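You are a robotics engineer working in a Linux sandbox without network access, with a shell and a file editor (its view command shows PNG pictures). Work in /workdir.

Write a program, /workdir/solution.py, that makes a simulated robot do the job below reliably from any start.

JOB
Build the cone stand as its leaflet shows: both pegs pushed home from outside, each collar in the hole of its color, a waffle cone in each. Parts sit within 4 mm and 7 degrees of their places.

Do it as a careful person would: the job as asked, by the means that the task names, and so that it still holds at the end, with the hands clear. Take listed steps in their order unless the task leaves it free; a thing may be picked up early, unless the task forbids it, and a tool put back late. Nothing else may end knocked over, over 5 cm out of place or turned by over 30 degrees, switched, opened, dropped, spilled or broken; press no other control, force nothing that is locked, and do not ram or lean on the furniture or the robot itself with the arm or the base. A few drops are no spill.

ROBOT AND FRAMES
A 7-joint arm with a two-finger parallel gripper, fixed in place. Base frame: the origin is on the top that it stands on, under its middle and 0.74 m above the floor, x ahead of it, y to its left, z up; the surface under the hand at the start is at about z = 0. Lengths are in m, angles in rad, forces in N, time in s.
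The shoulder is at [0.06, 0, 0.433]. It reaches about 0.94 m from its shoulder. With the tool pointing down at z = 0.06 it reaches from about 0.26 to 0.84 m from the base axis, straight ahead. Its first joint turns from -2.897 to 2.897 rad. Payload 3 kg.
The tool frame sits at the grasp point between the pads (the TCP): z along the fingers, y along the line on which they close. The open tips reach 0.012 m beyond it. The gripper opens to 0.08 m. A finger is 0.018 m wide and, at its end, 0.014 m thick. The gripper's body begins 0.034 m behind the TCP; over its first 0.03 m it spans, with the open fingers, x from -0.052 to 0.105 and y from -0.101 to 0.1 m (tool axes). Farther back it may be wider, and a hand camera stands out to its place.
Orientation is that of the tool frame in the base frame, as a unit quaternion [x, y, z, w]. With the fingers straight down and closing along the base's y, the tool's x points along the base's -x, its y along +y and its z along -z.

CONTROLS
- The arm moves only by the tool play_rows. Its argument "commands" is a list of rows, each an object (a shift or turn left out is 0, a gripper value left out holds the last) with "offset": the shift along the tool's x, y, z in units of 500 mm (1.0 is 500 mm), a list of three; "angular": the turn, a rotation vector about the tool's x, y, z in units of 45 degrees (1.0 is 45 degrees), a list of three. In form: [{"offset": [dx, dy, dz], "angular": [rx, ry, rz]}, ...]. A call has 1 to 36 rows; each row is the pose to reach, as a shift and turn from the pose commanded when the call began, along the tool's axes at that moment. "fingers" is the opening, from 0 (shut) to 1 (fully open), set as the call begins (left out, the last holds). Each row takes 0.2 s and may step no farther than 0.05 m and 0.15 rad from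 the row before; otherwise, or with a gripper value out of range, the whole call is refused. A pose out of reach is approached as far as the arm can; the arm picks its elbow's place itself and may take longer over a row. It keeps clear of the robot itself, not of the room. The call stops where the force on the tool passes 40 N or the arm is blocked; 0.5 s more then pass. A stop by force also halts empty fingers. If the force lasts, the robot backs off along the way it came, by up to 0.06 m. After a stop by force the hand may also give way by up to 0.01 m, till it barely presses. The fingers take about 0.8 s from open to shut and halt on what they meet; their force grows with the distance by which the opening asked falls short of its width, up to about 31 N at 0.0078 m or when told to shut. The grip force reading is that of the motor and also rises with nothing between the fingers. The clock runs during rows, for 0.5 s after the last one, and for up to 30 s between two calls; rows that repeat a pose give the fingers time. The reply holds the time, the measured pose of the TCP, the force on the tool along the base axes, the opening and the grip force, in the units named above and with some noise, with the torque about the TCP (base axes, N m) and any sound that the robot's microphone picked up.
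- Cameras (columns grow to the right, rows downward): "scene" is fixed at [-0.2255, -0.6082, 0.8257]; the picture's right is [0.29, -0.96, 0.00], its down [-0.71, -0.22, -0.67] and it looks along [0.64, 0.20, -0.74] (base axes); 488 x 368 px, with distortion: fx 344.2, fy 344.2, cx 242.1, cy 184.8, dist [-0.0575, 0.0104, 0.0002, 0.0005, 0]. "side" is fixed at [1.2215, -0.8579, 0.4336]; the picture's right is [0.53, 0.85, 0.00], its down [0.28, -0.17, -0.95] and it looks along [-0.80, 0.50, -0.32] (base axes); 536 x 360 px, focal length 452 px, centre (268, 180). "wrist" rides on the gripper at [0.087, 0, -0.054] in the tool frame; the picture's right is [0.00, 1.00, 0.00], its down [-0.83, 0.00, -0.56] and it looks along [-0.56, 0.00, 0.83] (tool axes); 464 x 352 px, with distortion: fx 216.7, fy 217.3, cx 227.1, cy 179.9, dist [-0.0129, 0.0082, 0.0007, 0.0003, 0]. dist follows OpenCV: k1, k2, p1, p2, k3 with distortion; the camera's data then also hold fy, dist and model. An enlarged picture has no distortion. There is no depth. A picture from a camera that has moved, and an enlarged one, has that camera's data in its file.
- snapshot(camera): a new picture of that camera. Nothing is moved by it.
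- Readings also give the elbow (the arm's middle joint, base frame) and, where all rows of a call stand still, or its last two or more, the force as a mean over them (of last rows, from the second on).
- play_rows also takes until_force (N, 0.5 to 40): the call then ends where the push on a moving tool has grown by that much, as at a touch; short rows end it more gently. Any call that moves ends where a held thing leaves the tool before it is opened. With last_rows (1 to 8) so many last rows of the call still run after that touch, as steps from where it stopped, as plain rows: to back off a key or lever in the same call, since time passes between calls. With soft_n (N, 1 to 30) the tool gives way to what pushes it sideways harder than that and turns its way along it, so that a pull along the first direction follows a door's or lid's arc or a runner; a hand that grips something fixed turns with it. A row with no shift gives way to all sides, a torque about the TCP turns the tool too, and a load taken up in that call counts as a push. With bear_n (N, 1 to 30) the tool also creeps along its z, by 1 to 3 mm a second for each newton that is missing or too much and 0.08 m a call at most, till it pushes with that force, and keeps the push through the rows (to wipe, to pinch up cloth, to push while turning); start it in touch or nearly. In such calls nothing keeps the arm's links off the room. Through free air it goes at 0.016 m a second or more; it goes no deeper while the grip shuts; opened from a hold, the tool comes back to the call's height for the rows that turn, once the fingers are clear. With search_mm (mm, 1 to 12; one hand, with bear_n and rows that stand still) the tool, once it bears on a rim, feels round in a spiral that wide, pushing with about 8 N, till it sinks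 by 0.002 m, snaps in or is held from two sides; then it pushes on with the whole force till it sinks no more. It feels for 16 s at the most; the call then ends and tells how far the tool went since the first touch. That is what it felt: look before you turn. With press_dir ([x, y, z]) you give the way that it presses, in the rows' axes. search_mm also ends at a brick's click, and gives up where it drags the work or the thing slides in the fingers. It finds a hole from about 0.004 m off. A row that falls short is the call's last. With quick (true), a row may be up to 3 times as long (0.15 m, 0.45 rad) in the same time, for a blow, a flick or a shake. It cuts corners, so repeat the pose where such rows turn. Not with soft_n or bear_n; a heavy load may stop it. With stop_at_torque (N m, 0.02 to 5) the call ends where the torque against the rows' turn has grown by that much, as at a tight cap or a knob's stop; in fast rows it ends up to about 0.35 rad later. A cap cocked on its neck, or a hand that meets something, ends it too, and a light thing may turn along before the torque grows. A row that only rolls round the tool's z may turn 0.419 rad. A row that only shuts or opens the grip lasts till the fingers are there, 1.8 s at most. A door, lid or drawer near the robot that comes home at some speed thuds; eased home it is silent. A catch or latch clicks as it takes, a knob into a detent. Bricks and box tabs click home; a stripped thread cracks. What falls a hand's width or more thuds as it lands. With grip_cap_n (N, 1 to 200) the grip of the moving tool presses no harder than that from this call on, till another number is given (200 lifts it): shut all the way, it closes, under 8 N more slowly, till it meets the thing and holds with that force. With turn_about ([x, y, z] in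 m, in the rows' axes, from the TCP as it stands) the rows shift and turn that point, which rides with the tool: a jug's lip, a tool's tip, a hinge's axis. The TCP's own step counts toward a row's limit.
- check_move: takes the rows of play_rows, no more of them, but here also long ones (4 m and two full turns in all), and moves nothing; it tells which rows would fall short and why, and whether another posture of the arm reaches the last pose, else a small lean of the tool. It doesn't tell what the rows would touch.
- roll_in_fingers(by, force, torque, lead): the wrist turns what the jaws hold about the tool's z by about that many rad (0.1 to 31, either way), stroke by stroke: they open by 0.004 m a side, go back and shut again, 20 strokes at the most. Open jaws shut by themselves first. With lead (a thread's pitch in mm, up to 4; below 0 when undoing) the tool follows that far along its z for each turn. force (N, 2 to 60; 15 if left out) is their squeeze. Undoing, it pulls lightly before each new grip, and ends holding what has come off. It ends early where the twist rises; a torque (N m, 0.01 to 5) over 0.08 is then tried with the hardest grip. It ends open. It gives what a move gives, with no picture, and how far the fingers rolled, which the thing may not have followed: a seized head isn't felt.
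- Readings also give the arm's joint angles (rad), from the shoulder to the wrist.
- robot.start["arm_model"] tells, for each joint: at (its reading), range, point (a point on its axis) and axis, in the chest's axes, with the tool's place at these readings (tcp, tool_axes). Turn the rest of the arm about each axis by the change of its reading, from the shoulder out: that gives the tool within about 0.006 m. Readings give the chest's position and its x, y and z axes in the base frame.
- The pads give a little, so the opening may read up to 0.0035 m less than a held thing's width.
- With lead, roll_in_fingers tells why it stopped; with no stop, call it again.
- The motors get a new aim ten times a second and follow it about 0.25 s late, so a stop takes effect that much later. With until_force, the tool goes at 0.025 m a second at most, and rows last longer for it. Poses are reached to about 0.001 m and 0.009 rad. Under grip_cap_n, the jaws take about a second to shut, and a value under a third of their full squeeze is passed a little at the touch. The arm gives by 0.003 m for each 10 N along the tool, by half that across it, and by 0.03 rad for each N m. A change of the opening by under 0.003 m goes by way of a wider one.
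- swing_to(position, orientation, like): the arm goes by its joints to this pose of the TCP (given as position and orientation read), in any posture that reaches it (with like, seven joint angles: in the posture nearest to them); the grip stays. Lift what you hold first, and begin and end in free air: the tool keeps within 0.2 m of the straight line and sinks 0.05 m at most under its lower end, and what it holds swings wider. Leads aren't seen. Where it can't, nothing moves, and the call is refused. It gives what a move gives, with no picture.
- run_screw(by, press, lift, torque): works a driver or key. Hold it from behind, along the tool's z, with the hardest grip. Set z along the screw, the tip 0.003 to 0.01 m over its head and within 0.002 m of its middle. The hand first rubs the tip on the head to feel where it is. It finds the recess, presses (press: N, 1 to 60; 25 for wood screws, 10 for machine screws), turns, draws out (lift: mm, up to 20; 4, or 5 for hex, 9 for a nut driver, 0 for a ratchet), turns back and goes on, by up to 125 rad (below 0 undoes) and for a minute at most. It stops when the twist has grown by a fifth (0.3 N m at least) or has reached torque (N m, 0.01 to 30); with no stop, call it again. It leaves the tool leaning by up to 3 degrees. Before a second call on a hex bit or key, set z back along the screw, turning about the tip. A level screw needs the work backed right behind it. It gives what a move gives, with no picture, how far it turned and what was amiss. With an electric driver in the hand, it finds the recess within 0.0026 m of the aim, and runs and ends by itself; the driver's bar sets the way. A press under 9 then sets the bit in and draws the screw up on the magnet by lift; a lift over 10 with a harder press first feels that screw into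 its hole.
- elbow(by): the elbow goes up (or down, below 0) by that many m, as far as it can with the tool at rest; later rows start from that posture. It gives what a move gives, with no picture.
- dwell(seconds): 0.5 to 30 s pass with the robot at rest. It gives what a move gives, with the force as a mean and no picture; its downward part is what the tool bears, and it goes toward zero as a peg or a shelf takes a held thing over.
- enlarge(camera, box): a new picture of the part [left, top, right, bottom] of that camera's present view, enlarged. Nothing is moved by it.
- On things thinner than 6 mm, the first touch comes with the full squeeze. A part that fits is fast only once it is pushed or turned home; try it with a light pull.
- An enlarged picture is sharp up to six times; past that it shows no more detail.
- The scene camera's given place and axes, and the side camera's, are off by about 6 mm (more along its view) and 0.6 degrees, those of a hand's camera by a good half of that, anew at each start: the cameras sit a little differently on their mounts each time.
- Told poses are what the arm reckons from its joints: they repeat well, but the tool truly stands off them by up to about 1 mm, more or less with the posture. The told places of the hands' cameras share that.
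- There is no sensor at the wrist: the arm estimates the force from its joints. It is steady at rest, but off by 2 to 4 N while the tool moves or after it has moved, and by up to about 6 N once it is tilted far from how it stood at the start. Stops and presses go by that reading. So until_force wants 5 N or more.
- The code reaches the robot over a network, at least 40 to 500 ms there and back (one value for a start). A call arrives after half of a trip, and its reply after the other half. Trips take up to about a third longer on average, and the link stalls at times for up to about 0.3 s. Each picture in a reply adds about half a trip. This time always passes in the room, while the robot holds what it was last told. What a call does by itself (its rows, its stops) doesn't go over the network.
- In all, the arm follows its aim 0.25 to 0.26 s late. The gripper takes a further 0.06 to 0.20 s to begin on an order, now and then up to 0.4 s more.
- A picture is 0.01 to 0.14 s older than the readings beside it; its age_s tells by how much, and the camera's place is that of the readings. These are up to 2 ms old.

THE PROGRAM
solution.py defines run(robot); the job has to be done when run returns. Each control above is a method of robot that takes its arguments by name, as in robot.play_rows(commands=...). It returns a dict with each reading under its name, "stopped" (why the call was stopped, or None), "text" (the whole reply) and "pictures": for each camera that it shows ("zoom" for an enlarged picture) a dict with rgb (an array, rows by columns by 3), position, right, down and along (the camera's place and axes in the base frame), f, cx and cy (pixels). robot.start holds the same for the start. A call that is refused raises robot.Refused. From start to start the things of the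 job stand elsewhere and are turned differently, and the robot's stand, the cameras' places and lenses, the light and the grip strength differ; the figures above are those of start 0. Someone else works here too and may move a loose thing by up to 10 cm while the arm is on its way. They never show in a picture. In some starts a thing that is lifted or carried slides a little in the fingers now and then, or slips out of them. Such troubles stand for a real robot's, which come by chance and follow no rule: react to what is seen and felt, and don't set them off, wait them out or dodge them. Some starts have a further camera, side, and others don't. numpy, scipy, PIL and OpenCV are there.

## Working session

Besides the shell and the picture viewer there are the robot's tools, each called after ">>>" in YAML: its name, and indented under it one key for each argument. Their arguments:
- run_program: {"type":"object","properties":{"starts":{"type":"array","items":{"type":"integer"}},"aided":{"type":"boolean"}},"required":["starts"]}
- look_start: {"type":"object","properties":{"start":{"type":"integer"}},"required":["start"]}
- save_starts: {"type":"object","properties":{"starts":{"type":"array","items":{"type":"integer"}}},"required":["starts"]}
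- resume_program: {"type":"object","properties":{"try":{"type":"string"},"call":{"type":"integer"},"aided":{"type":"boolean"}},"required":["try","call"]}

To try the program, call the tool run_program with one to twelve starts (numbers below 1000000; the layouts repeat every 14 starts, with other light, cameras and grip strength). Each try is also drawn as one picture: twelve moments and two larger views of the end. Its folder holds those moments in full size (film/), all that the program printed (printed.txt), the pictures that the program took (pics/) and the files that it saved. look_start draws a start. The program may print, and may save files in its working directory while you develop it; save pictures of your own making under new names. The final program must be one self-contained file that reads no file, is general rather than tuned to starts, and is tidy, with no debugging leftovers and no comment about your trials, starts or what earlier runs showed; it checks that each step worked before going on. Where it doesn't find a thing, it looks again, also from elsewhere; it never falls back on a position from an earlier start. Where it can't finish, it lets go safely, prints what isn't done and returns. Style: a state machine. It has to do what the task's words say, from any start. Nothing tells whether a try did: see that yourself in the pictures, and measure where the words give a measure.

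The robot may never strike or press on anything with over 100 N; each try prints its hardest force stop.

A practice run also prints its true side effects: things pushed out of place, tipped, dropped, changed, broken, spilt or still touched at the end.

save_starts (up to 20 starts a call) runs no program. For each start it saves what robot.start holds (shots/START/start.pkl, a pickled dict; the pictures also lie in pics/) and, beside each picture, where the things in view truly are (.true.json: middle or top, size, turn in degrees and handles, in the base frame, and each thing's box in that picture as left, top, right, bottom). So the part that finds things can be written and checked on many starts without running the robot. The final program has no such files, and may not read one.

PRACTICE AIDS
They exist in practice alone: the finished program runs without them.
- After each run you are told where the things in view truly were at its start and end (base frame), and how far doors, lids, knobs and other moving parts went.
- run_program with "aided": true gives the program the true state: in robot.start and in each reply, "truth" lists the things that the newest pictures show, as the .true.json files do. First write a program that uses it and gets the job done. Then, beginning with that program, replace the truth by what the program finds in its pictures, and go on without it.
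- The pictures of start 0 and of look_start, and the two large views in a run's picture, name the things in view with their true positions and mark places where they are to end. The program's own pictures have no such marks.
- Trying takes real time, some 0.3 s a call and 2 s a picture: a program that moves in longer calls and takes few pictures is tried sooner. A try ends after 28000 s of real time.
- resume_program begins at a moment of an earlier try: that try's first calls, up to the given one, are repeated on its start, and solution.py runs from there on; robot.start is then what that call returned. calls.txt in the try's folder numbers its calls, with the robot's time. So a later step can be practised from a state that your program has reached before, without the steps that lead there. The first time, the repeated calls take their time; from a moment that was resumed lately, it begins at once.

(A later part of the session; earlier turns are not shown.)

```bash
cd /workdir && cat src/a_head.py src/d_arm.py
```

```text
"""Builds the cone stand as its leaflet shows.

The parts are found with the wrist camera by fitting their models to the pictures.  Grasps and paths are
planned on a height map of everything that was found.  A state machine (Builder) takes the parts in the
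leaflet's order, and looks at each one before it is gripped, in the hand, and again in its place.
Lengths are in m and angles in rad, except in the part models, which are in mm.
"""
from collections import Counter, namedtuple
from copy import copy
from functools import cached_property, lru_cache

import cv2
import numpy as np
from scipy.spatial.transform import Rotation

MM = 1e-3
DEG = np.pi / 180
UP = np.array([0.0, 0.0, 1.0])


class Trouble(Exception):
    """A step did not go as planned."""


# ---------------------------------------------------------------- poses (4 x 4, singly or in stacks)

def pose(at=(0, 0, 0), turn=(0, 0, 0)):
    """The pose with this origin and this rotation vector."""
    at, turn = np.broadcast_arrays(np.asarray(at, float), np.asarray(turn, float))
    result = np.zeros(at.shape[:-1] + (4, 4))
    result[..., :3, :3] = Rotation.from_rotvec(turn.reshape(-1, 3).copy()).as_matrix().reshape(at.shape + (3,))
    result[..., :3, 3] = at
    result[..., 3, 3] = 1
    return result


def spin(axis, angle):
    """Turns about the x, y or z axis (0, 1 or 2)."""
    return pose(turn=np.multiply.outer(angle, np.eye(3)[axis]))


def from_axes(at, x, y, z):
    result = pose(at)
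    result[:3, :3] = Rotation.from_matrix(np.column_stack([x, y, z])).as_matrix()
    return result


def inverse(frame):
    return np.linalg.inv(frame)


def rotvec(frame):
    return Rotation.from_matrix(frame[..., :3, :3]).as_rotvec()


def carry(frame, points):
    """Points given in the frame (or in each of a stack of frames), in the frame's parent."""
    return np.c_[points, np.ones(len(points))] @ frame[..., :3, :].swapaxes(-1, -2)


def apart(first, second):
    """The distance and the angle between two poses."""
    step = inverse(first) @ second
    return norm(step[..., :3, 3]), norm(rotvec(step))


def between(first, second, shares):
    """Poses on the straight way from the first to the second."""
    step = inverse(first) @ second
    return first @ pose(shares[:, None] * step[..., :3, 3], shares[:, None] * rotvec(step))


def paced(chain, step, turn=0.14):
    """Poses along a chain of poses, at most a step and a turn apart, that start and end gently."""
    chain = np.array(chain)
    distances, angles = apart(chain[:-1], chain[1:])
    efforts = np.r_[0, np.cumsum(np.maximum(distances / step, angles / turn) + 1e-9)]
    ramp = np.arange(np.ceil(efforts[-1]) + 2 if efforts[-1] > 0.1 else 1) + 1
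    shares = np.cumsum(np.minimum(np.minimum(ramp, ramp[::-1]), 3))
    marks = np.interp(shares / shares[-1] * efforts[-1], efforts, np.arange(len(chain)))
    links = np.minimum(marks.astype(int), len(chain) - 2)
    return between(chain[links], chain[links + 1], marks - links)


def raised(frame, height):
    return pose(np.multiply.outer(height, UP)) @ frame


def heading(frame):
    return np.arctan2(frame[..., 1, 0] - frame[..., 0, 1], frame[..., 0, 0] + frame[..., 1, 1])


def norm(vectors):
    return np.linalg.norm(vectors, axis=-1)


def unit(vectors):
    return vectors / (norm(vectors)[..., None] + 1e-12)


def span(reach, step):
    """Evenly spaced values from -reach to reach, zero among them."""
    return np.linspace(-reach, reach, 2 * int(np.ceil(reach / step - 1e-9)) + 1)


def grid(*axes):
    return np.stack(np.meshgrid(*axes, indexing='ij'), -1).reshape(-1, len(axes))


def some(rows, count):
    """At most so many of the rows, taken from all over."""
    return rows[np.sort(np.random.default_rng(0).permutation(len(rows))[:count])]


# ---------------------------------------------------------------- the arm

DOWN = spin(1, np.pi)
FULL_OPENING = 80 * MM


class Chain:
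    """The arm's kinematics, for stacks of postures."""

    USUAL = np.array([0, 0.2, 0, 2.2, 0, 0.8, -0.8])
    ELBOW_UP = np.array([1, 1, 0, 1, 1, 1, 1])  # with the third joint at rest, the elbow is at its highest
    BALL = 60 * MM * unit(grid((-1, 0, 1), (-1, 0, 1), (-1, -0.4, 0)))

    def __init__(self, start):
        model = start['arm_model']
        axes = unit(np.array(model['axis']))
        across = unit(np.cross(axes, (0.3, 0.5, 0.8)))
        frames = [from_axes(at, x, np.cross(z, x), z) for at, x, z in zip(model['point'], across, axes)]
        frames.append(from_axes(model['tcp'], *model['tool_axes']))
        self.links = inverse(np.array([np.eye(4)] + frames[:-1])) @ frames
        self.links[0] = from_axes(start['chest position'], *start['chest axes']) @ self.links[0]
        self.at = np.array(model['at'])
        self.low, self.high = np.array(model['range']).T
        self.low[[1, 3]] = -0.6, 0.5  # the arm neither leans back into the unseen room nor stretches out

    def frames(self, joints):
        """The frames of the seven joints (their z is the axis) and of the tool."""
        frames = np.empty((8, len(joints), 4, 4))
        frames[0] = self.links[0]
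        for k, angle in enumerate((joints - self.at).T[..., None]):
            x, y, cosine, sine = frames[k, ..., 0].copy(), frames[k, ..., 1].copy(), np.cos(angle), np.sin(angle)
            frames[k, ..., 0], frames[k, ..., 1] = cosine * x + sine * y, cosine * y - sine * x
            frames[k + 1] = (frames[k].reshape(-1, 4) @ self.links[k + 1]).reshape(-1, 4, 4)
        return frames

    def bulk(self, frames):
        """Points on the underside of the wrist and the forearm."""
        wrist, flange = frames[4, :, :3, 3], frames[6, :, :3, 3]
        forearm, bracket, ahead = frames[4:7, :, :3, 2]
        centres = [wrist + out * bracket - back * forearm
                   for out, back in ((0, 0), (0.075, 0), (0.075, 0.09), (0.05, 0.18), (0, 0.27))]
        centres += [flange - back * ahead for back in (0.03, 0.11)]
        return (np.stack(centres, 1)[:, :, None] + self.BALL).reshape(len(wrist), -1, 3)

    def advance(self, joints, tools, free):
        """Postures nearer to the tool poses, by the least motion of the free joints, and how far off they were."""
        frames = self.frames(joints)
        turn = np.cross(frames[7, :, :3, :3], tools[:, :3, :3], axis=1).sum(2) / 2
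        error = np.c_[(tools - frames[7])[:, :3, 3], 0.3 * turn]
        axes = frames[:7, :, :3, 2] * free[:, None, None]
        slopes = np.dstack([np.cross(axes, (frames[7] - frames[:7])[..., :3, 3]), 0.3 * axes]).swapaxes(0, 1)
        change = (slopes @ np.linalg.solve(slopes.swapaxes(1, 2) @ slopes + 1e-4 * np.eye(6), error[..., None]))[..., 0]
        return joints + change / np.maximum(1, np.abs(change).max(1, keepdims=True) / 0.35), norm(error)

    def track(self, joints, tools):
        """The postures that the robot takes by itself as it runs through the poses."""
        postures = [joints[None]]
        for tool in np.repeat(tools[:, None], 2, 0):
            postures.append(self.advance(postures[-1], tool, np.ones(7))[0])
        return np.vstack(postures[2::2])

    def elbow_aside(self, joints):
        """How far the elbow is from the upright plane through the shoulder and the wrist."""
        shoulder, elbow, wrist = self.frames(joints[None])[[1, 3, 4], 0, :3, 3]
        return abs(unit(np.cross(wrist - shoulder, UP)) @ (elbow - shoulder))

    def solve(self, tools):
        """Elbow-up postures for tool poses, and how awkward each is (infinite where there is none)."""
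        joints = np.tile(self.USUAL, (len(tools), 1))
        joints[:, 0] = np.arctan2(*(tools - self.links[0])[:, 1::-1, 3].T)
        joints[:, 6] += heading(inverse(self.frames(joints)[7]) @ tools)
        unsolved = np.arange(len(tools))
        for _ in range(25):
            joints[unsolved], errors = self.advance(joints[unsolved], tools[unsolved], self.ELBOW_UP)
            unsolved = unsolved[errors > 1 * MM]
            if not len(unsolved):
                break
        centre = (self.low[6] + self.high[6]) / 2
        joints[:, 6] = (joints[:, 6] - centre + np.pi) % (2 * np.pi) + centre - np.pi
        room = np.minimum(joints - self.low, self.high - joints)
        awkward = (np.maximum(0.4 - room, 0) ** 2).sum(1) * 25 + 0.3 * joints[:, 4] ** 2 + 0.03 * (joints[:, 6] - centre) ** 2
        awkward[room.min(1) < 0.1] = awkward[unsolved] = np.inf
        return joints, awkward


class Arm:
    """Moves the tool and takes pictures.  Poses are kept in the frame in which the camera's place is told."""

    def __init__(self, robot):
        self.robot, self.chain = robot, Chain(robot.start)
        self.drift = np.zeros(3)
        self.note(robot.start)
        self.lens = robot.start['pictures']['wrist']
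        self.seat = inverse(self.tool) @ told_pose(self.lens)
        self.pairs = []

    def note(self, reply):
        self.reading = pose(reply['position'], Rotation.from_quat(reply['orientation']).as_rotvec())
        self.tool = pose(self.drift) @ self.reading
        self.joints, self.width = np.array(reply['joint angles']), reply['gripper_width']
        self.stopped = reply['stopped']

    def reconcile(self):
        """Parts the camera's seat on the hand from the small offset between readings and pictures."""
        readings, cameras = np.array(self.pairs).swapaxes(0, 1)
        rows = [np.c_[reading[:3, :3], np.eye(3)] for reading in readings] + [np.eye(6)[3:] * 0.2]
        found = np.linalg.lstsq(np.vstack(rows), np.r_[(cameras - readings)[:, :3, 3].ravel(), 0, 0, 0], rcond=None)[0]
        turn = Rotation.from_matrix((inverse(readings) @ cameras)[:, :3, :3]).mean().as_rotvec()
        self.seat, self.drift = pose(found[:3], turn), found[3:]

    def photograph(self, points):
        """An enlarged picture of the wrist camera that takes in the points."""
        local = carry(inverse(self.tool @ self.seat), points)
        size = np.array(np.shape(self.lens['rgb'])[1::-1])
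        pixels = (self.lens['cx'], self.lens['cy']) + self.lens['f'] * local[:, :2] / np.maximum(local[:, 2:], 0.01)
        low, high = np.clip([pixels.min(0), pixels.max(0)], 0, size)
        half = size * max(((high - low) / size).max(), 1 / 6) / 2
        centre = np.clip((low + high) / 2, half, size - half)
        box = np.round(np.r_[centre - half, centre + half]).astype(int).tolist()
        picture = self.robot.enlarge(camera='wrist', box=box)['pictures']['zoom']
        self.pairs.append((self.reading, told_pose(picture)))
        self.tool = told_pose(picture) @ inverse(self.seat)
        return picture

    def follow(self, tools, **options):
        """Runs through the poses; False if it is stopped or falls short."""
        for part in np.array_split(tools, np.ceil(len(tools) / 35)):
            rows = [{'offset': (step[:3, 3] / 0.5).tolist(), 'angular': (rotvec(step) / (45 * DEG)).tolist()}
                    for step in inverse(self.tool) @ part]
            self.note(self.robot.play_rows(commands=rows + rows[-1:], **options))
            if self.stopped or np.greater(apart(self.tool, part[-1]), (10 * MM, 4 * DEG)).any():
                return False
        return True

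    def sweep(self, chains, step=40 * MM, **options):
        """Runs along chains of poses in free air; False if it falls short."""
        arrived = self.follow(np.concatenate([paced(chain, step) for chain in chains]), **options)
        if self.stopped:
            raise Trouble(f'the arm was stopped ({self.stopped})')
        return arrived

    def glide(self, tool, step=25 * MM):
        if np.greater(apart(self.tool, tool), (1.5 * MM, 0.6 * DEG)).any():
            self.sweep([(self.tool, tool)], step)

    def rise_to(self, height):
        if height > self.tool[2, 3]:
            self.glide(raised(self.tool, height - self.tool[2, 3]))

    def feel(self, tool, force):
        """Goes slowly and straight toward a pose, till it meets this force; tells how far it stayed from it."""
        distance, angle = apart(self.tool, tool)
        count = int(max(distance / (4.8 * MM), angle / 0.04)) + 1
        self.follow(between(self.tool, tool, (np.arange(count) + 1) / count), until_force=force)
        return apart(self.tool, tool)[0]

    def open(self, width):
        self.stay(4, fingers=min(float(width) / FULL_OPENING, 1.0))

    def stay(self, rows, **options):
        self.note(self.robot.play_rows(commands=[{'offset': [0, 0, 0]}] * rows, **options))

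    def lift_elbow(self):
        """Brings the elbow back up where it has strayed; the tool stays."""
        if self.chain.elbow_aside(self.joints) > 35 * MM:
            (joints,), (awkward,) = self.chain.solve(self.tool[None])
            if np.isfinite(awkward) and np.abs(joints - self.joints).max() < 0.5:
                self.swing(self.tool, joints)
            else:
                self.note(self.robot.elbow(by=0.3))

    def swing(self, tool, joints):
        try:
            self.note(self.robot.swing_to(position=(tool[:3, 3] - self.drift).tolist(), like=joints.tolist(),
                                          orientation=Rotation.from_matrix(tool[:3, :3]).as_quat().tolist()))
        except self.robot.Refused as refusal:
            raise Trouble(f'the arm cannot get there ({refusal})') from None
```

```bash
cd /workdir && cat src/e_plan.py; cat dev/hook.py; cat dev/mk.sh
```

```text
# ---------------------------------------------------------------- planning

SPARE = 14 * MM       # how much wider than a pinch the fingers open
SAG = 12 * MM         # how far a load may have slid in the fingers without eating into the margins
RUN_UP, SHOVE = 42 * MM, 60 * MM  # how far from a thing a push starts, and how far it takes it
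TALLEST = 0.29        # of anything on the table, the leaflet included
LOOSE_TALLEST = 0.145
LEAFLET_LEAN = 20 * DEG
PALM_POINTS = cloud(palm(), 12 * MM)
PALM_POINTS = PALM_POINTS[(PALM_POINTS[:, 2] > -0.09) | (np.abs(PALM_POINTS[:, 1]) > 0.1)]

Grasps = namedtuple('Grasps', 'poses widths costs')
Move = namedtuple('Move', 'grasp width goal rest')  # the part is let go at the goal and comes to lie at rest


@lru_cache(None)
def grasps_of(shape):
    """Tool poses in the shape's frame at which both pads meet it and the rest of the hand clears it."""
    found = []
    for at, axis, width, cost in shape.pinches:
        at, width = np.array(at) * MM, width * MM
        angle, flip, depth = grid(np.arange(72) * 5 * DEG, (0, np.pi), np.array([0, 2, 4, 6, 8.5, 12, 17]) * MM).T
        tools = pose(at, np.array([(0, 0, 90), (0, 0, 0), (90, 0, 0)])[axis] * DEG) @ spin(1, angle) @ spin(2, flip)
        tools = tools @ pose(np.outer(-depth, UP))
        near = shape.skin[norm(shape.skin[:, :3] - at) < width / 2 + 18 * MM, :3]
        near = near[np.abs(np.abs((near - at)[:, axis]) - width / 2) < 1.5 * MM]
        x, y, z = np.moveaxis(carry(inverse(tools), near), -1, 0)
        touched = (np.abs(x) < 9 * MM) & (z > -8 * MM) & (z < 12 * MM)
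        contact = np.minimum((touched & (y > 0)).sum(1), (touched & (y < 0)).sum(1))
        tools, contact = tools[contact > 0.15 * contact.max()], contact[contact > 0.15 * contact.max()]
        hand = Shape(fingers(width + 8 * MM, width + SPARE, 1) + palm(4))
        free = ~hand.tint_at(carry(inverse(tools), shape.points)).any(1)
        found.append((tools[free], np.full(free.sum(), width), cost + 2 * (1 - contact[free] / contact.max())))
    return Grasps(*map(np.concatenate, zip(*found)))


def lean_costs(goals, rests):
    return 1.0 * (apart(goals, rests)[1] > 1 * DEG)


def hump(heights):
    """Heights over the given ones that rise once and fall once, a step early and late, and not too steeply."""
    heights = np.minimum(np.maximum.accumulate(heights), np.maximum.accumulate(heights[::-1])[::-1])
    steps = np.abs(np.subtract.outer(*[np.arange(len(heights))] * 2))
    return (heights - 40 * MM * np.maximum(steps - 1, 0)).max(1)


class Relief:
    """A height map of the things on the table, with a sloping wall for the leaflet behind the trays."""

    CELL = 2 * MM

    def __init__(self, things, back):
        self.back, self.maps = back, {}
        if back is None:
            self.corner, self.heights = np.zeros(2), np.full((1, 1), TALLEST, np.float32)
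            return
        self.corner = back[:2, 3] - 0.7
        self.heights = np.zeros((700, 700), np.float32)
        x, y = np.meshgrid(*[np.arange(700) * self.CELL - 0.7] * 2, indexing='ij')
        along, behind = (x * back[0, k] + y * back[1, k] for k in (0, 1))
        self.heights[:] = np.clip((behind - 15 * MM) / np.tan(LEAFLET_LEAN), 0, TALLEST) * (np.abs(along) < 0.295)
        for thing in things:
            points = carry(thing.pose, thing.shape.skin[:, :3])
            np.maximum.at(self.heights, self.cells(points), points[:, 2].astype(np.float32))

    def cells(self, points):
        return tuple(np.clip(((points[..., k] - self.corner[k]) / self.CELL).astype(int), 0, len(self.heights) - 1)
                     for k in (0, 1))

    def under(self, points, margin=0):
        """The greatest height within a margin round each point."""
        if margin not in self.maps:
            cells = round(margin / self.CELL)
            square = cv2.dilate(self.heights, np.ones((3, 3), np.uint8), iterations=(cells + 1) // 2)
            self.maps[margin] = cv2.dilate(square, cv2.getStructuringElement(cv2.MORPH_CROSS, (3, 3)), iterations=cells // 2)
        return self.maps[margin][self.cells(points)]

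    def gap(self, points, margin=0):
        """How high each set of points stands over what is within a margin round it."""
        return (points[..., 2] - self.under(points, margin)).min(-1)

    def gaps(self, frames, points, margin=0):
        return np.concatenate([self.gap(carry(part, points), margin)
                               for part in np.array_split(frames, 1 + len(frames) // 200)])


class Planner:
    """Chooses grasps, paths and places to look from.

    load is what the hand holds (posed in the tool frame) or None, and paths keep above the ceiling.  slack
    (0 to 1) gives up margins where a thing is gripped.
    """

    def __init__(self, chain, relief, load, ceiling, slack):
        self.chain, self.relief, self.load, self.ceiling, self.slack = chain, relief, load, ceiling, slack

    def postures(self, tools):
        joints, costs = self.chain.solve(tools)
        room = self.relief.gap(self.chain.bulk(self.chain.frames(joints)), 14 * MM)
        return joints, np.where(room > 10 * MM, costs, np.inf)

    def hand_costs(self, grasps, frames, slack):
        """For each grasp and each pose of the thing, how ill the hand stands."""
        upward = frames[:, 2, :3] @ grasps.poses[:, :3, :3]
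        tilt = np.arccos(np.clip(-upward[..., 2], -1, 1))
        costs = (tilt / (35 * DEG)) ** 2 + tilt / (25 * DEG) + 30 * upward[..., 1] ** 2
        costs[(tilt > (58 + 10 * slack) * DEG) | (np.abs(upward[..., 1]) > 0.14 + 0.1 * slack)] = np.inf
        for width in np.unique(grasps.widths):
            tests = ((cloud(fingers(width, width + SPARE, -1.5 * slack), 5 * MM), 0, (1.5 - 2 * slack) * MM, np.inf),
                     (PALM_POINTS[::9], 6 * MM, (5 - 3 * slack) * MM, np.inf),
                     (PALM_POINTS, 6 * MM, (5 - 3 * slack) * MM, np.inf),
                     (PALM_POINTS[::3], 14 * MM, 12 * MM, 0.7))
            for points, margin, least, penalty in tests:
                grasp, frame = np.nonzero(np.isfinite(costs) & (grasps.widths == width)[:, None])
                tight = self.relief.gaps(frames[frame] @ grasps.poses[grasp], points, margin) < least
                costs[grasp[tight], frame[tight]] += penalty
        return costs

    def add_postures(self, costs, grasps, frames):
        grasp, frame = np.nonzero(np.isfinite(costs))
        if len(grasp):
            costs[grasp, frame] += self.postures(frames[frame] @ grasps.poses[grasp])[1]
        return costs

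    def transfers(self, shape, sources, goals, slack=0):
        """For each grasp the best source to take the thing from, and the whole cost of bringing it to each goal."""
        grasps = grasps_of(shape)
        picks = self.hand_costs(grasps, sources, slack) + grasps.costs[:, None]
        drops = np.full((len(picks), len(goals)), np.inf)
        usable = np.isfinite(picks.min(1))
        drops[usable] = self.hand_costs(Grasps(*(field[usable] for field in grasps)), goals, 0)
        picks[np.isinf(drops.min(1))] = np.inf
        picks = self.add_postures(picks, grasps, sources)
        return picks.argmin(1), self.add_postures(drops + picks.min(1)[:, None], grasps, goals)

    def best_move(self, thing, goals, rests, onward):
        """The cheapest move to one of the goals, counting onward costs; it suits the thing's frame as it lies."""
        shape, grasps, usable = thing.shape, grasps_of(thing.shape), np.isfinite(onward)
        goals, rests = goals[usable], rests[usable]
        if not usable.any():
            return None
        twins, costs = self.transfers(shape, thing.pose @ shape.twins, goals, self.slack)
        costs += onward[usable] + lean_costs(goals, rests)
        if not np.isfinite(costs).any():
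            return None
        grasp, goal = np.unravel_index(costs.argmin(), costs.shape)
        twin = shape.twins[twins[grasp]]
        return Move(twin @ grasps.poses[grasp], grasps.widths[grasp], goals[goal] @ twin.T, rests[goal] @ twin.T)

    def direct(self, thing, goal):
        goals = goal @ thing.shape.twins
        return self.best_move(thing, goals, goals, np.zeros(len(goals)))

    def detour(self, thing, goal):
        """A move to a spot from which new grasps can take the thing on to the goal, sought backward from there."""
        shape, ends = thing.shape, goal @ thing.shape.twins
        for releases, rests, costs in self.spots(shape, (middle(thing) + goal[:3, 3]) / 2):
            onward = self.transfers(shape, ends, np.concatenate(rests[:, 0]))[1]
            onward = onward.reshape(len(onward), len(rests), -1).min((0, 2)) + costs
            if move := self.best_move(thing, releases, rests, np.broadcast_to(onward[:, None, None], rests.shape[:3])):
                return move
            ends = np.concatenate([ends, some(releases[np.isfinite(onward)], 12).reshape(-1, 4, 4)])
        return None

    def put(self, move, goals, rests, costs=0):
        """The move with the best of the goals for a thing that is already held, if any will do."""
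        costs = np.repeat(costs, goals[..., 0, 0].size // np.size(costs))
        goals, rests = goals.reshape(-1, 4, 4), rests.reshape(-1, 4, 4)
        grasps = Grasps(move.grasp[None], np.array([move.width]), np.zeros(1))
        costs = costs + self.add_postures(self.hand_costs(grasps, goals, 1), grasps, goals)[0] + lean_costs(goals, rests)
        best = costs.argmin()
        return move._replace(goal=goals[best], rest=rests[best]) if np.isfinite(costs[best]) else None

    def spots(self, shape, near):
        """For each rest in turn, the poses to let the shape go in, those that it then lies in, and the spots' costs.

        The poses are ordered by spot, lean and twin.  The spots are on low and level ground, and the cheapest are
        in the open, near a point and far from the table's front edge.
        """
        along, ahead = grid(span(0.38, 0.02), span(0.1, 0.02) + 0.185).T
        places = carry(self.relief.back, np.c_[along, -ahead, 0 * along])
        places[:, 2] = self.relief.under(places)
        costs = 3 * norm(places - near) + 9 * self.relief.under(places, 0.11) + 12 * np.maximum(ahead - 0.21, 0)
        order = np.argsort(costs)
        order = order[places[order, 2] < TRAY_TOP + 4 * MM]
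        places, costs, points = pose(places[order]), costs[order], some(shape.points, 200)
        for rest, releases in zip(shape.rests, shape.releases):
            spots, chosen = [], []
            for turn in spin(2, np.arange(0, shape.headings(rest) - 1e-6, 20 * DEG)):
                ground = carry(places @ turn @ rest, points)
                level = self.relief.under(ground, 14 * MM).max(1) - self.relief.under(ground).min(1) < 2 * MM
                for _ in range(int(shape.radius / (6 * MM))):
                    if level.any():
                        chosen.append(level.argmax())
                        spots.append(places[chosen[-1]] @ turn)
                        level &= norm((places - spots[-1])[:, :2, 3]) > 0.07
            if spots:
                spots = np.array(spots)[:, None, None]
                yield *np.broadcast_arrays(spots @ releases[:, None] @ shape.twins, spots @ rest @ shape.twins), costs[chosen]

    def shove(self, thing, whole):
        """The poses between which the shut fingers push the thing toward the open, if there are any.

        The relief leaves the thing out, that of the planner whole does not.  Fingers that meet the thing
        high up or lean over it would pin it down.
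        """
        points = carry(thing.pose, thing.shape.points)
        yaw, tilt = grid(np.arange(24) * 15 * DEG, span(40 * DEG, 20 * DEG)).T
        hands = (pose(some(points, 100))[:, None] @ spin(2, yaw) @ spin(1, tilt) @ DOWN).reshape(-1, 4, 4)
        best, least = None, np.inf
        for way in spin(2, np.arange(16) * np.pi / 8)[:, :3, 0]:
            places = points + np.linspace(0.25, 1, 4)[:, None, None] * SHOVE * way
            blocked = (places[..., 2] + 3 * MM < self.relief.under(places)).mean()
            crowded = sum(self.relief.under(places[-1], margin).mean() for margin in (0.02, 0.05, 0.09))
            ahead = -carry(inverse(self.relief.back), places[-1])[:, 1].mean()
            off = hands[:, :3, 3] - middle(thing)
            costs = (60 * blocked + 100 * crowded + 200 * max(ahead - 0.26, 0) + 70 * off[:, 2]
                     + 3 * np.abs(off @ np.cross(UP, way)) / thing.shape.radius - 2 * hands[:, :3, 2] @ way)
            starts, frames = hands @ pose(-8 * MM * UP), pose(np.linspace(-RUN_UP, SHOVE, 5)[:, None] * way)
            for planner, stops in ((whole, frames[:1]), (self, frames[1:])):
                pushes = Grasps(starts, np.zeros(len(starts)), costs)
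                costs = costs + planner.add_postures(planner.hand_costs(pushes, stops, 0.5), pushes, stops).mean(1)
                starts, costs = starts[costs < least], costs[costs < least]
            if len(starts):
                best, least = frames[[0, -1]] @ starts[costs.argmin()], costs.min()
        return best

    def outlook(self, target, distance, seat, joints, yaw, slant):
        """A tool pose from which the camera sees the target, clear of the fingers, from about this far, way and slant."""
        sight = seat @ spin(0, 11 * DEG)
        veer, lean, extra = grid(span(0.9, 0.3), slant + span(0.6, 0.15), np.arange(5) * 0.05).T
        cameras = pose(target) @ spin(2, yaw + veer) @ spin(1, -lean) @ DOWN @ spin(2, np.pi / 2)
        tools = cameras @ pose(np.outer(-distance - extra, UP)) @ inverse(sight)
        postures, costs = self.postures(tools)
        costs += 2 * veer ** 2 + 8 * (lean - slant) ** 2 + 20 * extra + 0.03 * norm(postures - joints) ** 2
        costs[self.headroom(tools, self.chain.frames(postures)) < 0] = np.inf
        if np.isinf(costs.min()):
            raise Trouble('there is no place to look from')
        return tools[costs.argmin()]

    def headroom(self, tools, frames):
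        """How much lower the arm, with its load, could safely pass through each pose."""
        hand = carry(tools, np.vstack([PALM_POINTS[::2], cloud(fingers(0, FULL_OPENING), 12 * MM)]))
        if self.load:
            hand = np.hstack([hand, carry(tools @ self.load.pose, self.load.shape.points) - SAG * UP])
        links = self.chain.bulk(frames) + (tools - frames[7])[:, None, :3, 3]
        gaps = [self.relief.gap(points, 20 * MM) for points in (hand, links)] + [hand[..., 2].min(1) - self.ceiling]
        return np.min(gaps, 0) - 20 * MM

    def route(self, tool, joints, goal, posture):
        """A straight way to above the goal, turning as the joints allow and no higher than it has to be.

        A load is turned before it sets off.  With the way goes the lowest pose over the goal that is clear all round.
        """
        change = posture - joints
        turning = int(abs(change[6]) / 0.1) if self.load else 0
        count = int(max(apart(tool, goal)[0] / (20 * MM), np.abs(change[:6 if turning else 7]).sum() / 0.1)) + 2
        shares = np.r_[np.zeros(turning), np.linspace(0, 1, count)][:, None]
        postures = joints + shares * change
        postures[:, 6] = joints[6] + change[6] * np.minimum(np.arange(len(shares)) / (turning or count - 1), 1)
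        frames = self.chain.frames(postures)
        fixes = (rotvec(inverse(frames[7, 0]) @ tool), rotvec(inverse(frames[7, -1]) @ goal))
        tools = frames[7] @ pose(turn=fixes[0] + shares * (fixes[1] - fixes[0]))
        tools[:, :3, 3] = tool[:3, 3] + shares * (goal - tool)[:3, 3]
        lowest = tools[:, 2, 3] - self.headroom(tools, frames)
        tools[:, 2, 3] = hump(np.maximum(lowest, np.r_[tool[2, 3], lowest[1:-1], goal[2, 3]]))
        taken = self.chain.track(joints, np.concatenate([paced((tool, tools[0]), 40 * MM), tools]))[-len(tools):]
        tools[:, 2, 3] = np.maximum(tools[:, 2, 3], hump(tools[:, 2, 3] - self.headroom(tools, self.chain.frames(taken))))
        return tools, raised(goal, max(lowest[-1] - goal[2, 3], 0))



# ======== development hook
import pickle, time, os, traceback
_LOG=open('dev.txt','w'); _REC=[]; _T0=time.process_time()
np.set_printoptions(suppress=True,linewidth=200,precision=1)
NAMES={FOOT:'foot',DISH:'dish',UPRIGHT:'upright',PEG:'peg',RACK:'rack',CONE:'cone',PART_TRAY:'ptray',FITTED_TRAY:'ftray',CONE_TRAY:'ctray',**{COLLARS[t]:COLOUR_NAMES[t] for t in RINGS}}
SHAPES={v:k for k,v in NAMES.items()}
TNAMES={'slate foot':'foot','drip dish':'dish','upright':'upright','locking peg':'peg','cone rack':'rack','waffle cone':'cone','cone collar':'collar'}
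def log(*a): print(*a,file=_LOG,flush=True)
class Spy:
    def __init__(s,robot): s.r=robot; s.n=0; s.start=robot.start; s.Refused=robot.Refused; s.truth=None; s.pics=0; s.old={}
    def __getattr__(s,name):
        def call(**kw):
            r=getattr(s.r,name)(**kw); s.n+=1
            if name=='enlarge':
                s.truth=r.get('truth'); s.pics+=1; s.pic=r['pictures']['zoom']
                for t in s.truth or ():
                    old=s.old.setdefault(t['name'],[]); c=np.array(t['centre'])
                    if s.pics>1 and not any(norm(c-o)<0.0035 for o in old): log('     TRUTH',t['name'],c*1e3,'yaw',t['yaw'],'tilt',t['tilt'])
                    if not any(norm(c-o)<0.0035 for o in old): old.append(c)
            else:
                extra=[l for l in r['text'].split('\n') if l.split(':')[0] not in ('clock','position','orientation','contact_force','moment','gripper_width','finger_force','joint angles','elbow','chest position','chest axes',"joints allow a turn about the tool's z of") and not l.startswith('mean force')]
                o=' '.join('%s=%s'%(k[:5],'%.2f'%v if isinstance(v,float) else v) for k,v in kw.items() if k not in('commands','press_dir','like','orientation','position'))
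                log('   #%d t%.0f'%(s.n,r['clock']),name if name!='play_rows' else len(kw['commands']),o or '',np.array(r['position'])*1e3,'F',np.array(r['contact_force']),'w%.1f'%(r['gripper_width']*1e3),'q357 %.1f %.1f %.1f %.1f'%tuple(np.array(r['joint angles'])[[2,4,5,6]]),('STOP '+str(r['stopped'])[:150]) if r['stopped'] else '',' | '.join(x[:170] for x in extra))
            return r
        return call
def _truth(B,thing):
    T=B.arm.robot.truth
    if not T or thing.pose is None: return ''
    n=NAMES[thing.shape]; n='collar' if thing.shape in COLLARS.values() else n
    C=[t for t in T if TNAMES.get(t['name'])==n]
    if not C: return ''
    m=middle(thing)-B.arm.drift; t=min(C,key=lambda t:norm(m-t['centre']))
    yaw=np.degrees(np.arctan2(thing.pose[1,0],thing.pose[0,0]))
    return 'ERR %s yaw %.1f tilt %.1f/%s'%((m-t['centre'])*1e3,(yaw-t['yaw']+90)%180-90,np.degrees(np.arccos(np.clip(thing.pose[2,2],-1,1))),t['tilt'])
_last={}
_judge=judge
def judge(views,thing):
    m=_judge(views,thing); _last[thing.pose.tobytes()]=m; return m
def _m(item):
    m=_last.get(item.pose.tobytes()) if item.pose is not None else None
    return 'sup %.2f col %.2f seen %.2f'%m[1:4] if m else ''
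def _state(B):
    w=B.world
    return dict(items=[(i.pose,i.last,list(i.refuted)) for i in w.items],back=w.back,mount=B.mount,white=B.white,cal=B.calibrations,seat=B.arm.seat,drift=B.arm.drift,
        slot=SLOTS.index(B.slot) if B.slot else None,part=w.items.index(B.part) if B.part else None,move=tuple(B.move) if B.move else None,holding=B.holding,interim=B.interim,tool=B.arm.tool,width=B.arm.width,joints=B.arm.joints)
def _restore(B,s):
    w=B.world
    for i,(p,l,r) in zip(w.items,s['items']): i.pose,i.last,i.refuted=p,l,list(r)
    if s['back'] is not None: w.trays[0].shape=FITTED_TRAY
    w.back,B.mount,B.white,B.calibrations,B.arm.seat,B.arm.drift=s['back'],s['mount'],s['white'],s['cal'],s['seat'],s['drift']
    B.slot=None if s['slot'] is None else SLOTS[s['slot']]; B.part=None if s['part'] is None else w.items[s['part']]
    B.move=s['move'] and Move(*s['move']); B.holding,B.interim=s['holding'],s['interim']; B.arm.tool,B.arm.width,B.arm.joints=s['tool'],s['width'],s['joints']
def _wrap(B):
    R=B.arm.robot
    def state(name):
        f=getattr(B,name)
        def g():
            _REC.append(('state',name,R.n,_state(B)))
            log('== %s #%d cpu%.0f %s%s'%(name,R.n,time.process_time()-_T0,B.slot.name if B.slot else '',' (interim)' if B.interim else ''))
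            try: nxt=f()
            except Trouble as e: log('!! TROUBLE',e); raise
            if name=='plan' and B.move and nxt==B.inspect:
                a,b=B.part.pose@B.move.grasp,B.move.goal@B.move.grasp
                log('   plan',NAMES[B.part.shape],'interim' if B.interim else '','w%.0f'%(B.move.width*1e3),*['%s tilt %.0f cam %.0f'%(t[:3,3]*1e3,np.degrees(np.arccos(-t[2,2]*0.999999))*np.sign(t[2,0]),np.degrees(np.arctan2(t[1,0],t[0,0]))) for t in (a,b)])
            if name=='calibrate': log('   mount',B.mount[:3,3]*1e3,rotvec(B.mount)*1e3,'drift',B.arm.drift*1e3,'seat',B.arm.seat[:3,3]*1e3,_m(B.world.foot),_truth(B,B.world.foot))
            return nxt
        g.__name__=name; setattr(B,name,g)
    for n in 'search calibrate choose plan shove inspect pick lift carry align redirect set_aside insert release push_home check review recover give_up finish'.split(): state(n)
    look=B.look
    def look2(points):
        v=look(points); v.n=R.pics; _REC.append(('view',R.pics,dict(R.pic),_state(B),R.truth)); log('   pic %d #%d f%.0f'%(R.pics,R.n,v.f)); return v
    B.look=look2
    confirm=B.world.confirm
    def confirm2(views,item,*a):
        before=item.pose; r=confirm(views,item,*a); _REC.append(('fit',views[-1].n,NAMES[item.shape],before,item.pose,r))
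        log('     %s %s %s d %s %.1f %s'%(NAMES[item.shape],r,_m(item),(middle(item)-middle(Thing(item.shape,before)))*1e3,deviation(item,before)[1]/DEG,_truth(B,item))); return r
    B.world.confirm=confirm2
    find=B.world.find
    def find2(views,items,*a):
        H=find(views,items,*a); view=views[-1]
        for h in H[:3]:
            if any(i.pose is None and i.shape is h.shape for i in items): log('     hint',NAMES[h.shape],middle(h)*1e3,_truth(B,h))
        for i in items:
            if i.pose is not None: _REC.append(('fit',view.n,NAMES[i.shape],i.pose,i.pose,True)); log('     found',NAMES[i.shape],middle(i)*1e3,_m(i),_truth(B,i))
        log('     missing',[NAMES[i.shape] for i in items if i.pose is None]); return H
    B.world.find=find2
    disp=B.world.displaced
    def disp2(*a):
        r=disp(*a)
        if r: log('     DISPLACED')
        return r
    B.world.displaced=disp2
    fih=B.find_in_hand
    def fih2(view):
        before,g=B.part.pose,B.move.grasp; r=fih(view); d=inverse(B.move.grasp)@g; _REC.append(('fit',view.n,NAMES[B.part.shape],before,B.part.pose,r))
        log('     in hand %s %s d %s %s %s'%(r,_m(B.part),d[:3,3]*1e3,rotvec(d)/DEG,_truth(B,B.part))); return r
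    B.find_in_hand=fih2
def run(robot):
    R=Spy(robot); resumed=None
    if RESUME:
        rec=pickle.load(open('/workdir/runs/%s/rec.pkl'%RESUME[0],'rb')); R.start=rec[0]; R.n=RESUME[1]
        resumed=[e for e in rec[1:] if e[0]=='state' and e[2]==RESUME[1] and (len(RESUME)<3 or e[1]==RESUME[2])][0]
    _REC.append({k:v for k,v in R.start.items()})
    B=Builder(R); _wrap(B)
    if resumed:
        _restore(B,resumed[3]); B.arm.reading=pose(-B.arm.drift)@B.arm.tool; first=[getattr(B,resumed[1])]; search=B.search
        def search2(): return (first.pop() if first else search)()
        search2.__name__='search'; B.search=search2
    try: B.build()
    except Exception: log(traceback.format_exc()); raise
    finally:
        pickle.dump(_REC,open('rec.pkl','wb'))
        if B.world.back is not None:
            for s in SLOTS:
                p=B.world.occupant(s)
                if p: d=deviation(p,B.world.base()@s.place); log('END',s.name,'%.1f mm %.1f deg'%(d[0]*1e3,d[1]/DEG))
        print('cpu %.0f calls %d pics %d'%(time.process_time()-_T0,R.n,R.pics))
#!/bin/bash
# mk.sh [final | 'RESUME tuple']
cd /workdir
if [ "$1" = final ]; then cat src/*.py > solution.py; else (cat src/*.py dev/hook.py; echo "RESUME=${1:-None}") > solution.py; fi
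python3 -m py_compile solution.py && wc -l solution.py
```

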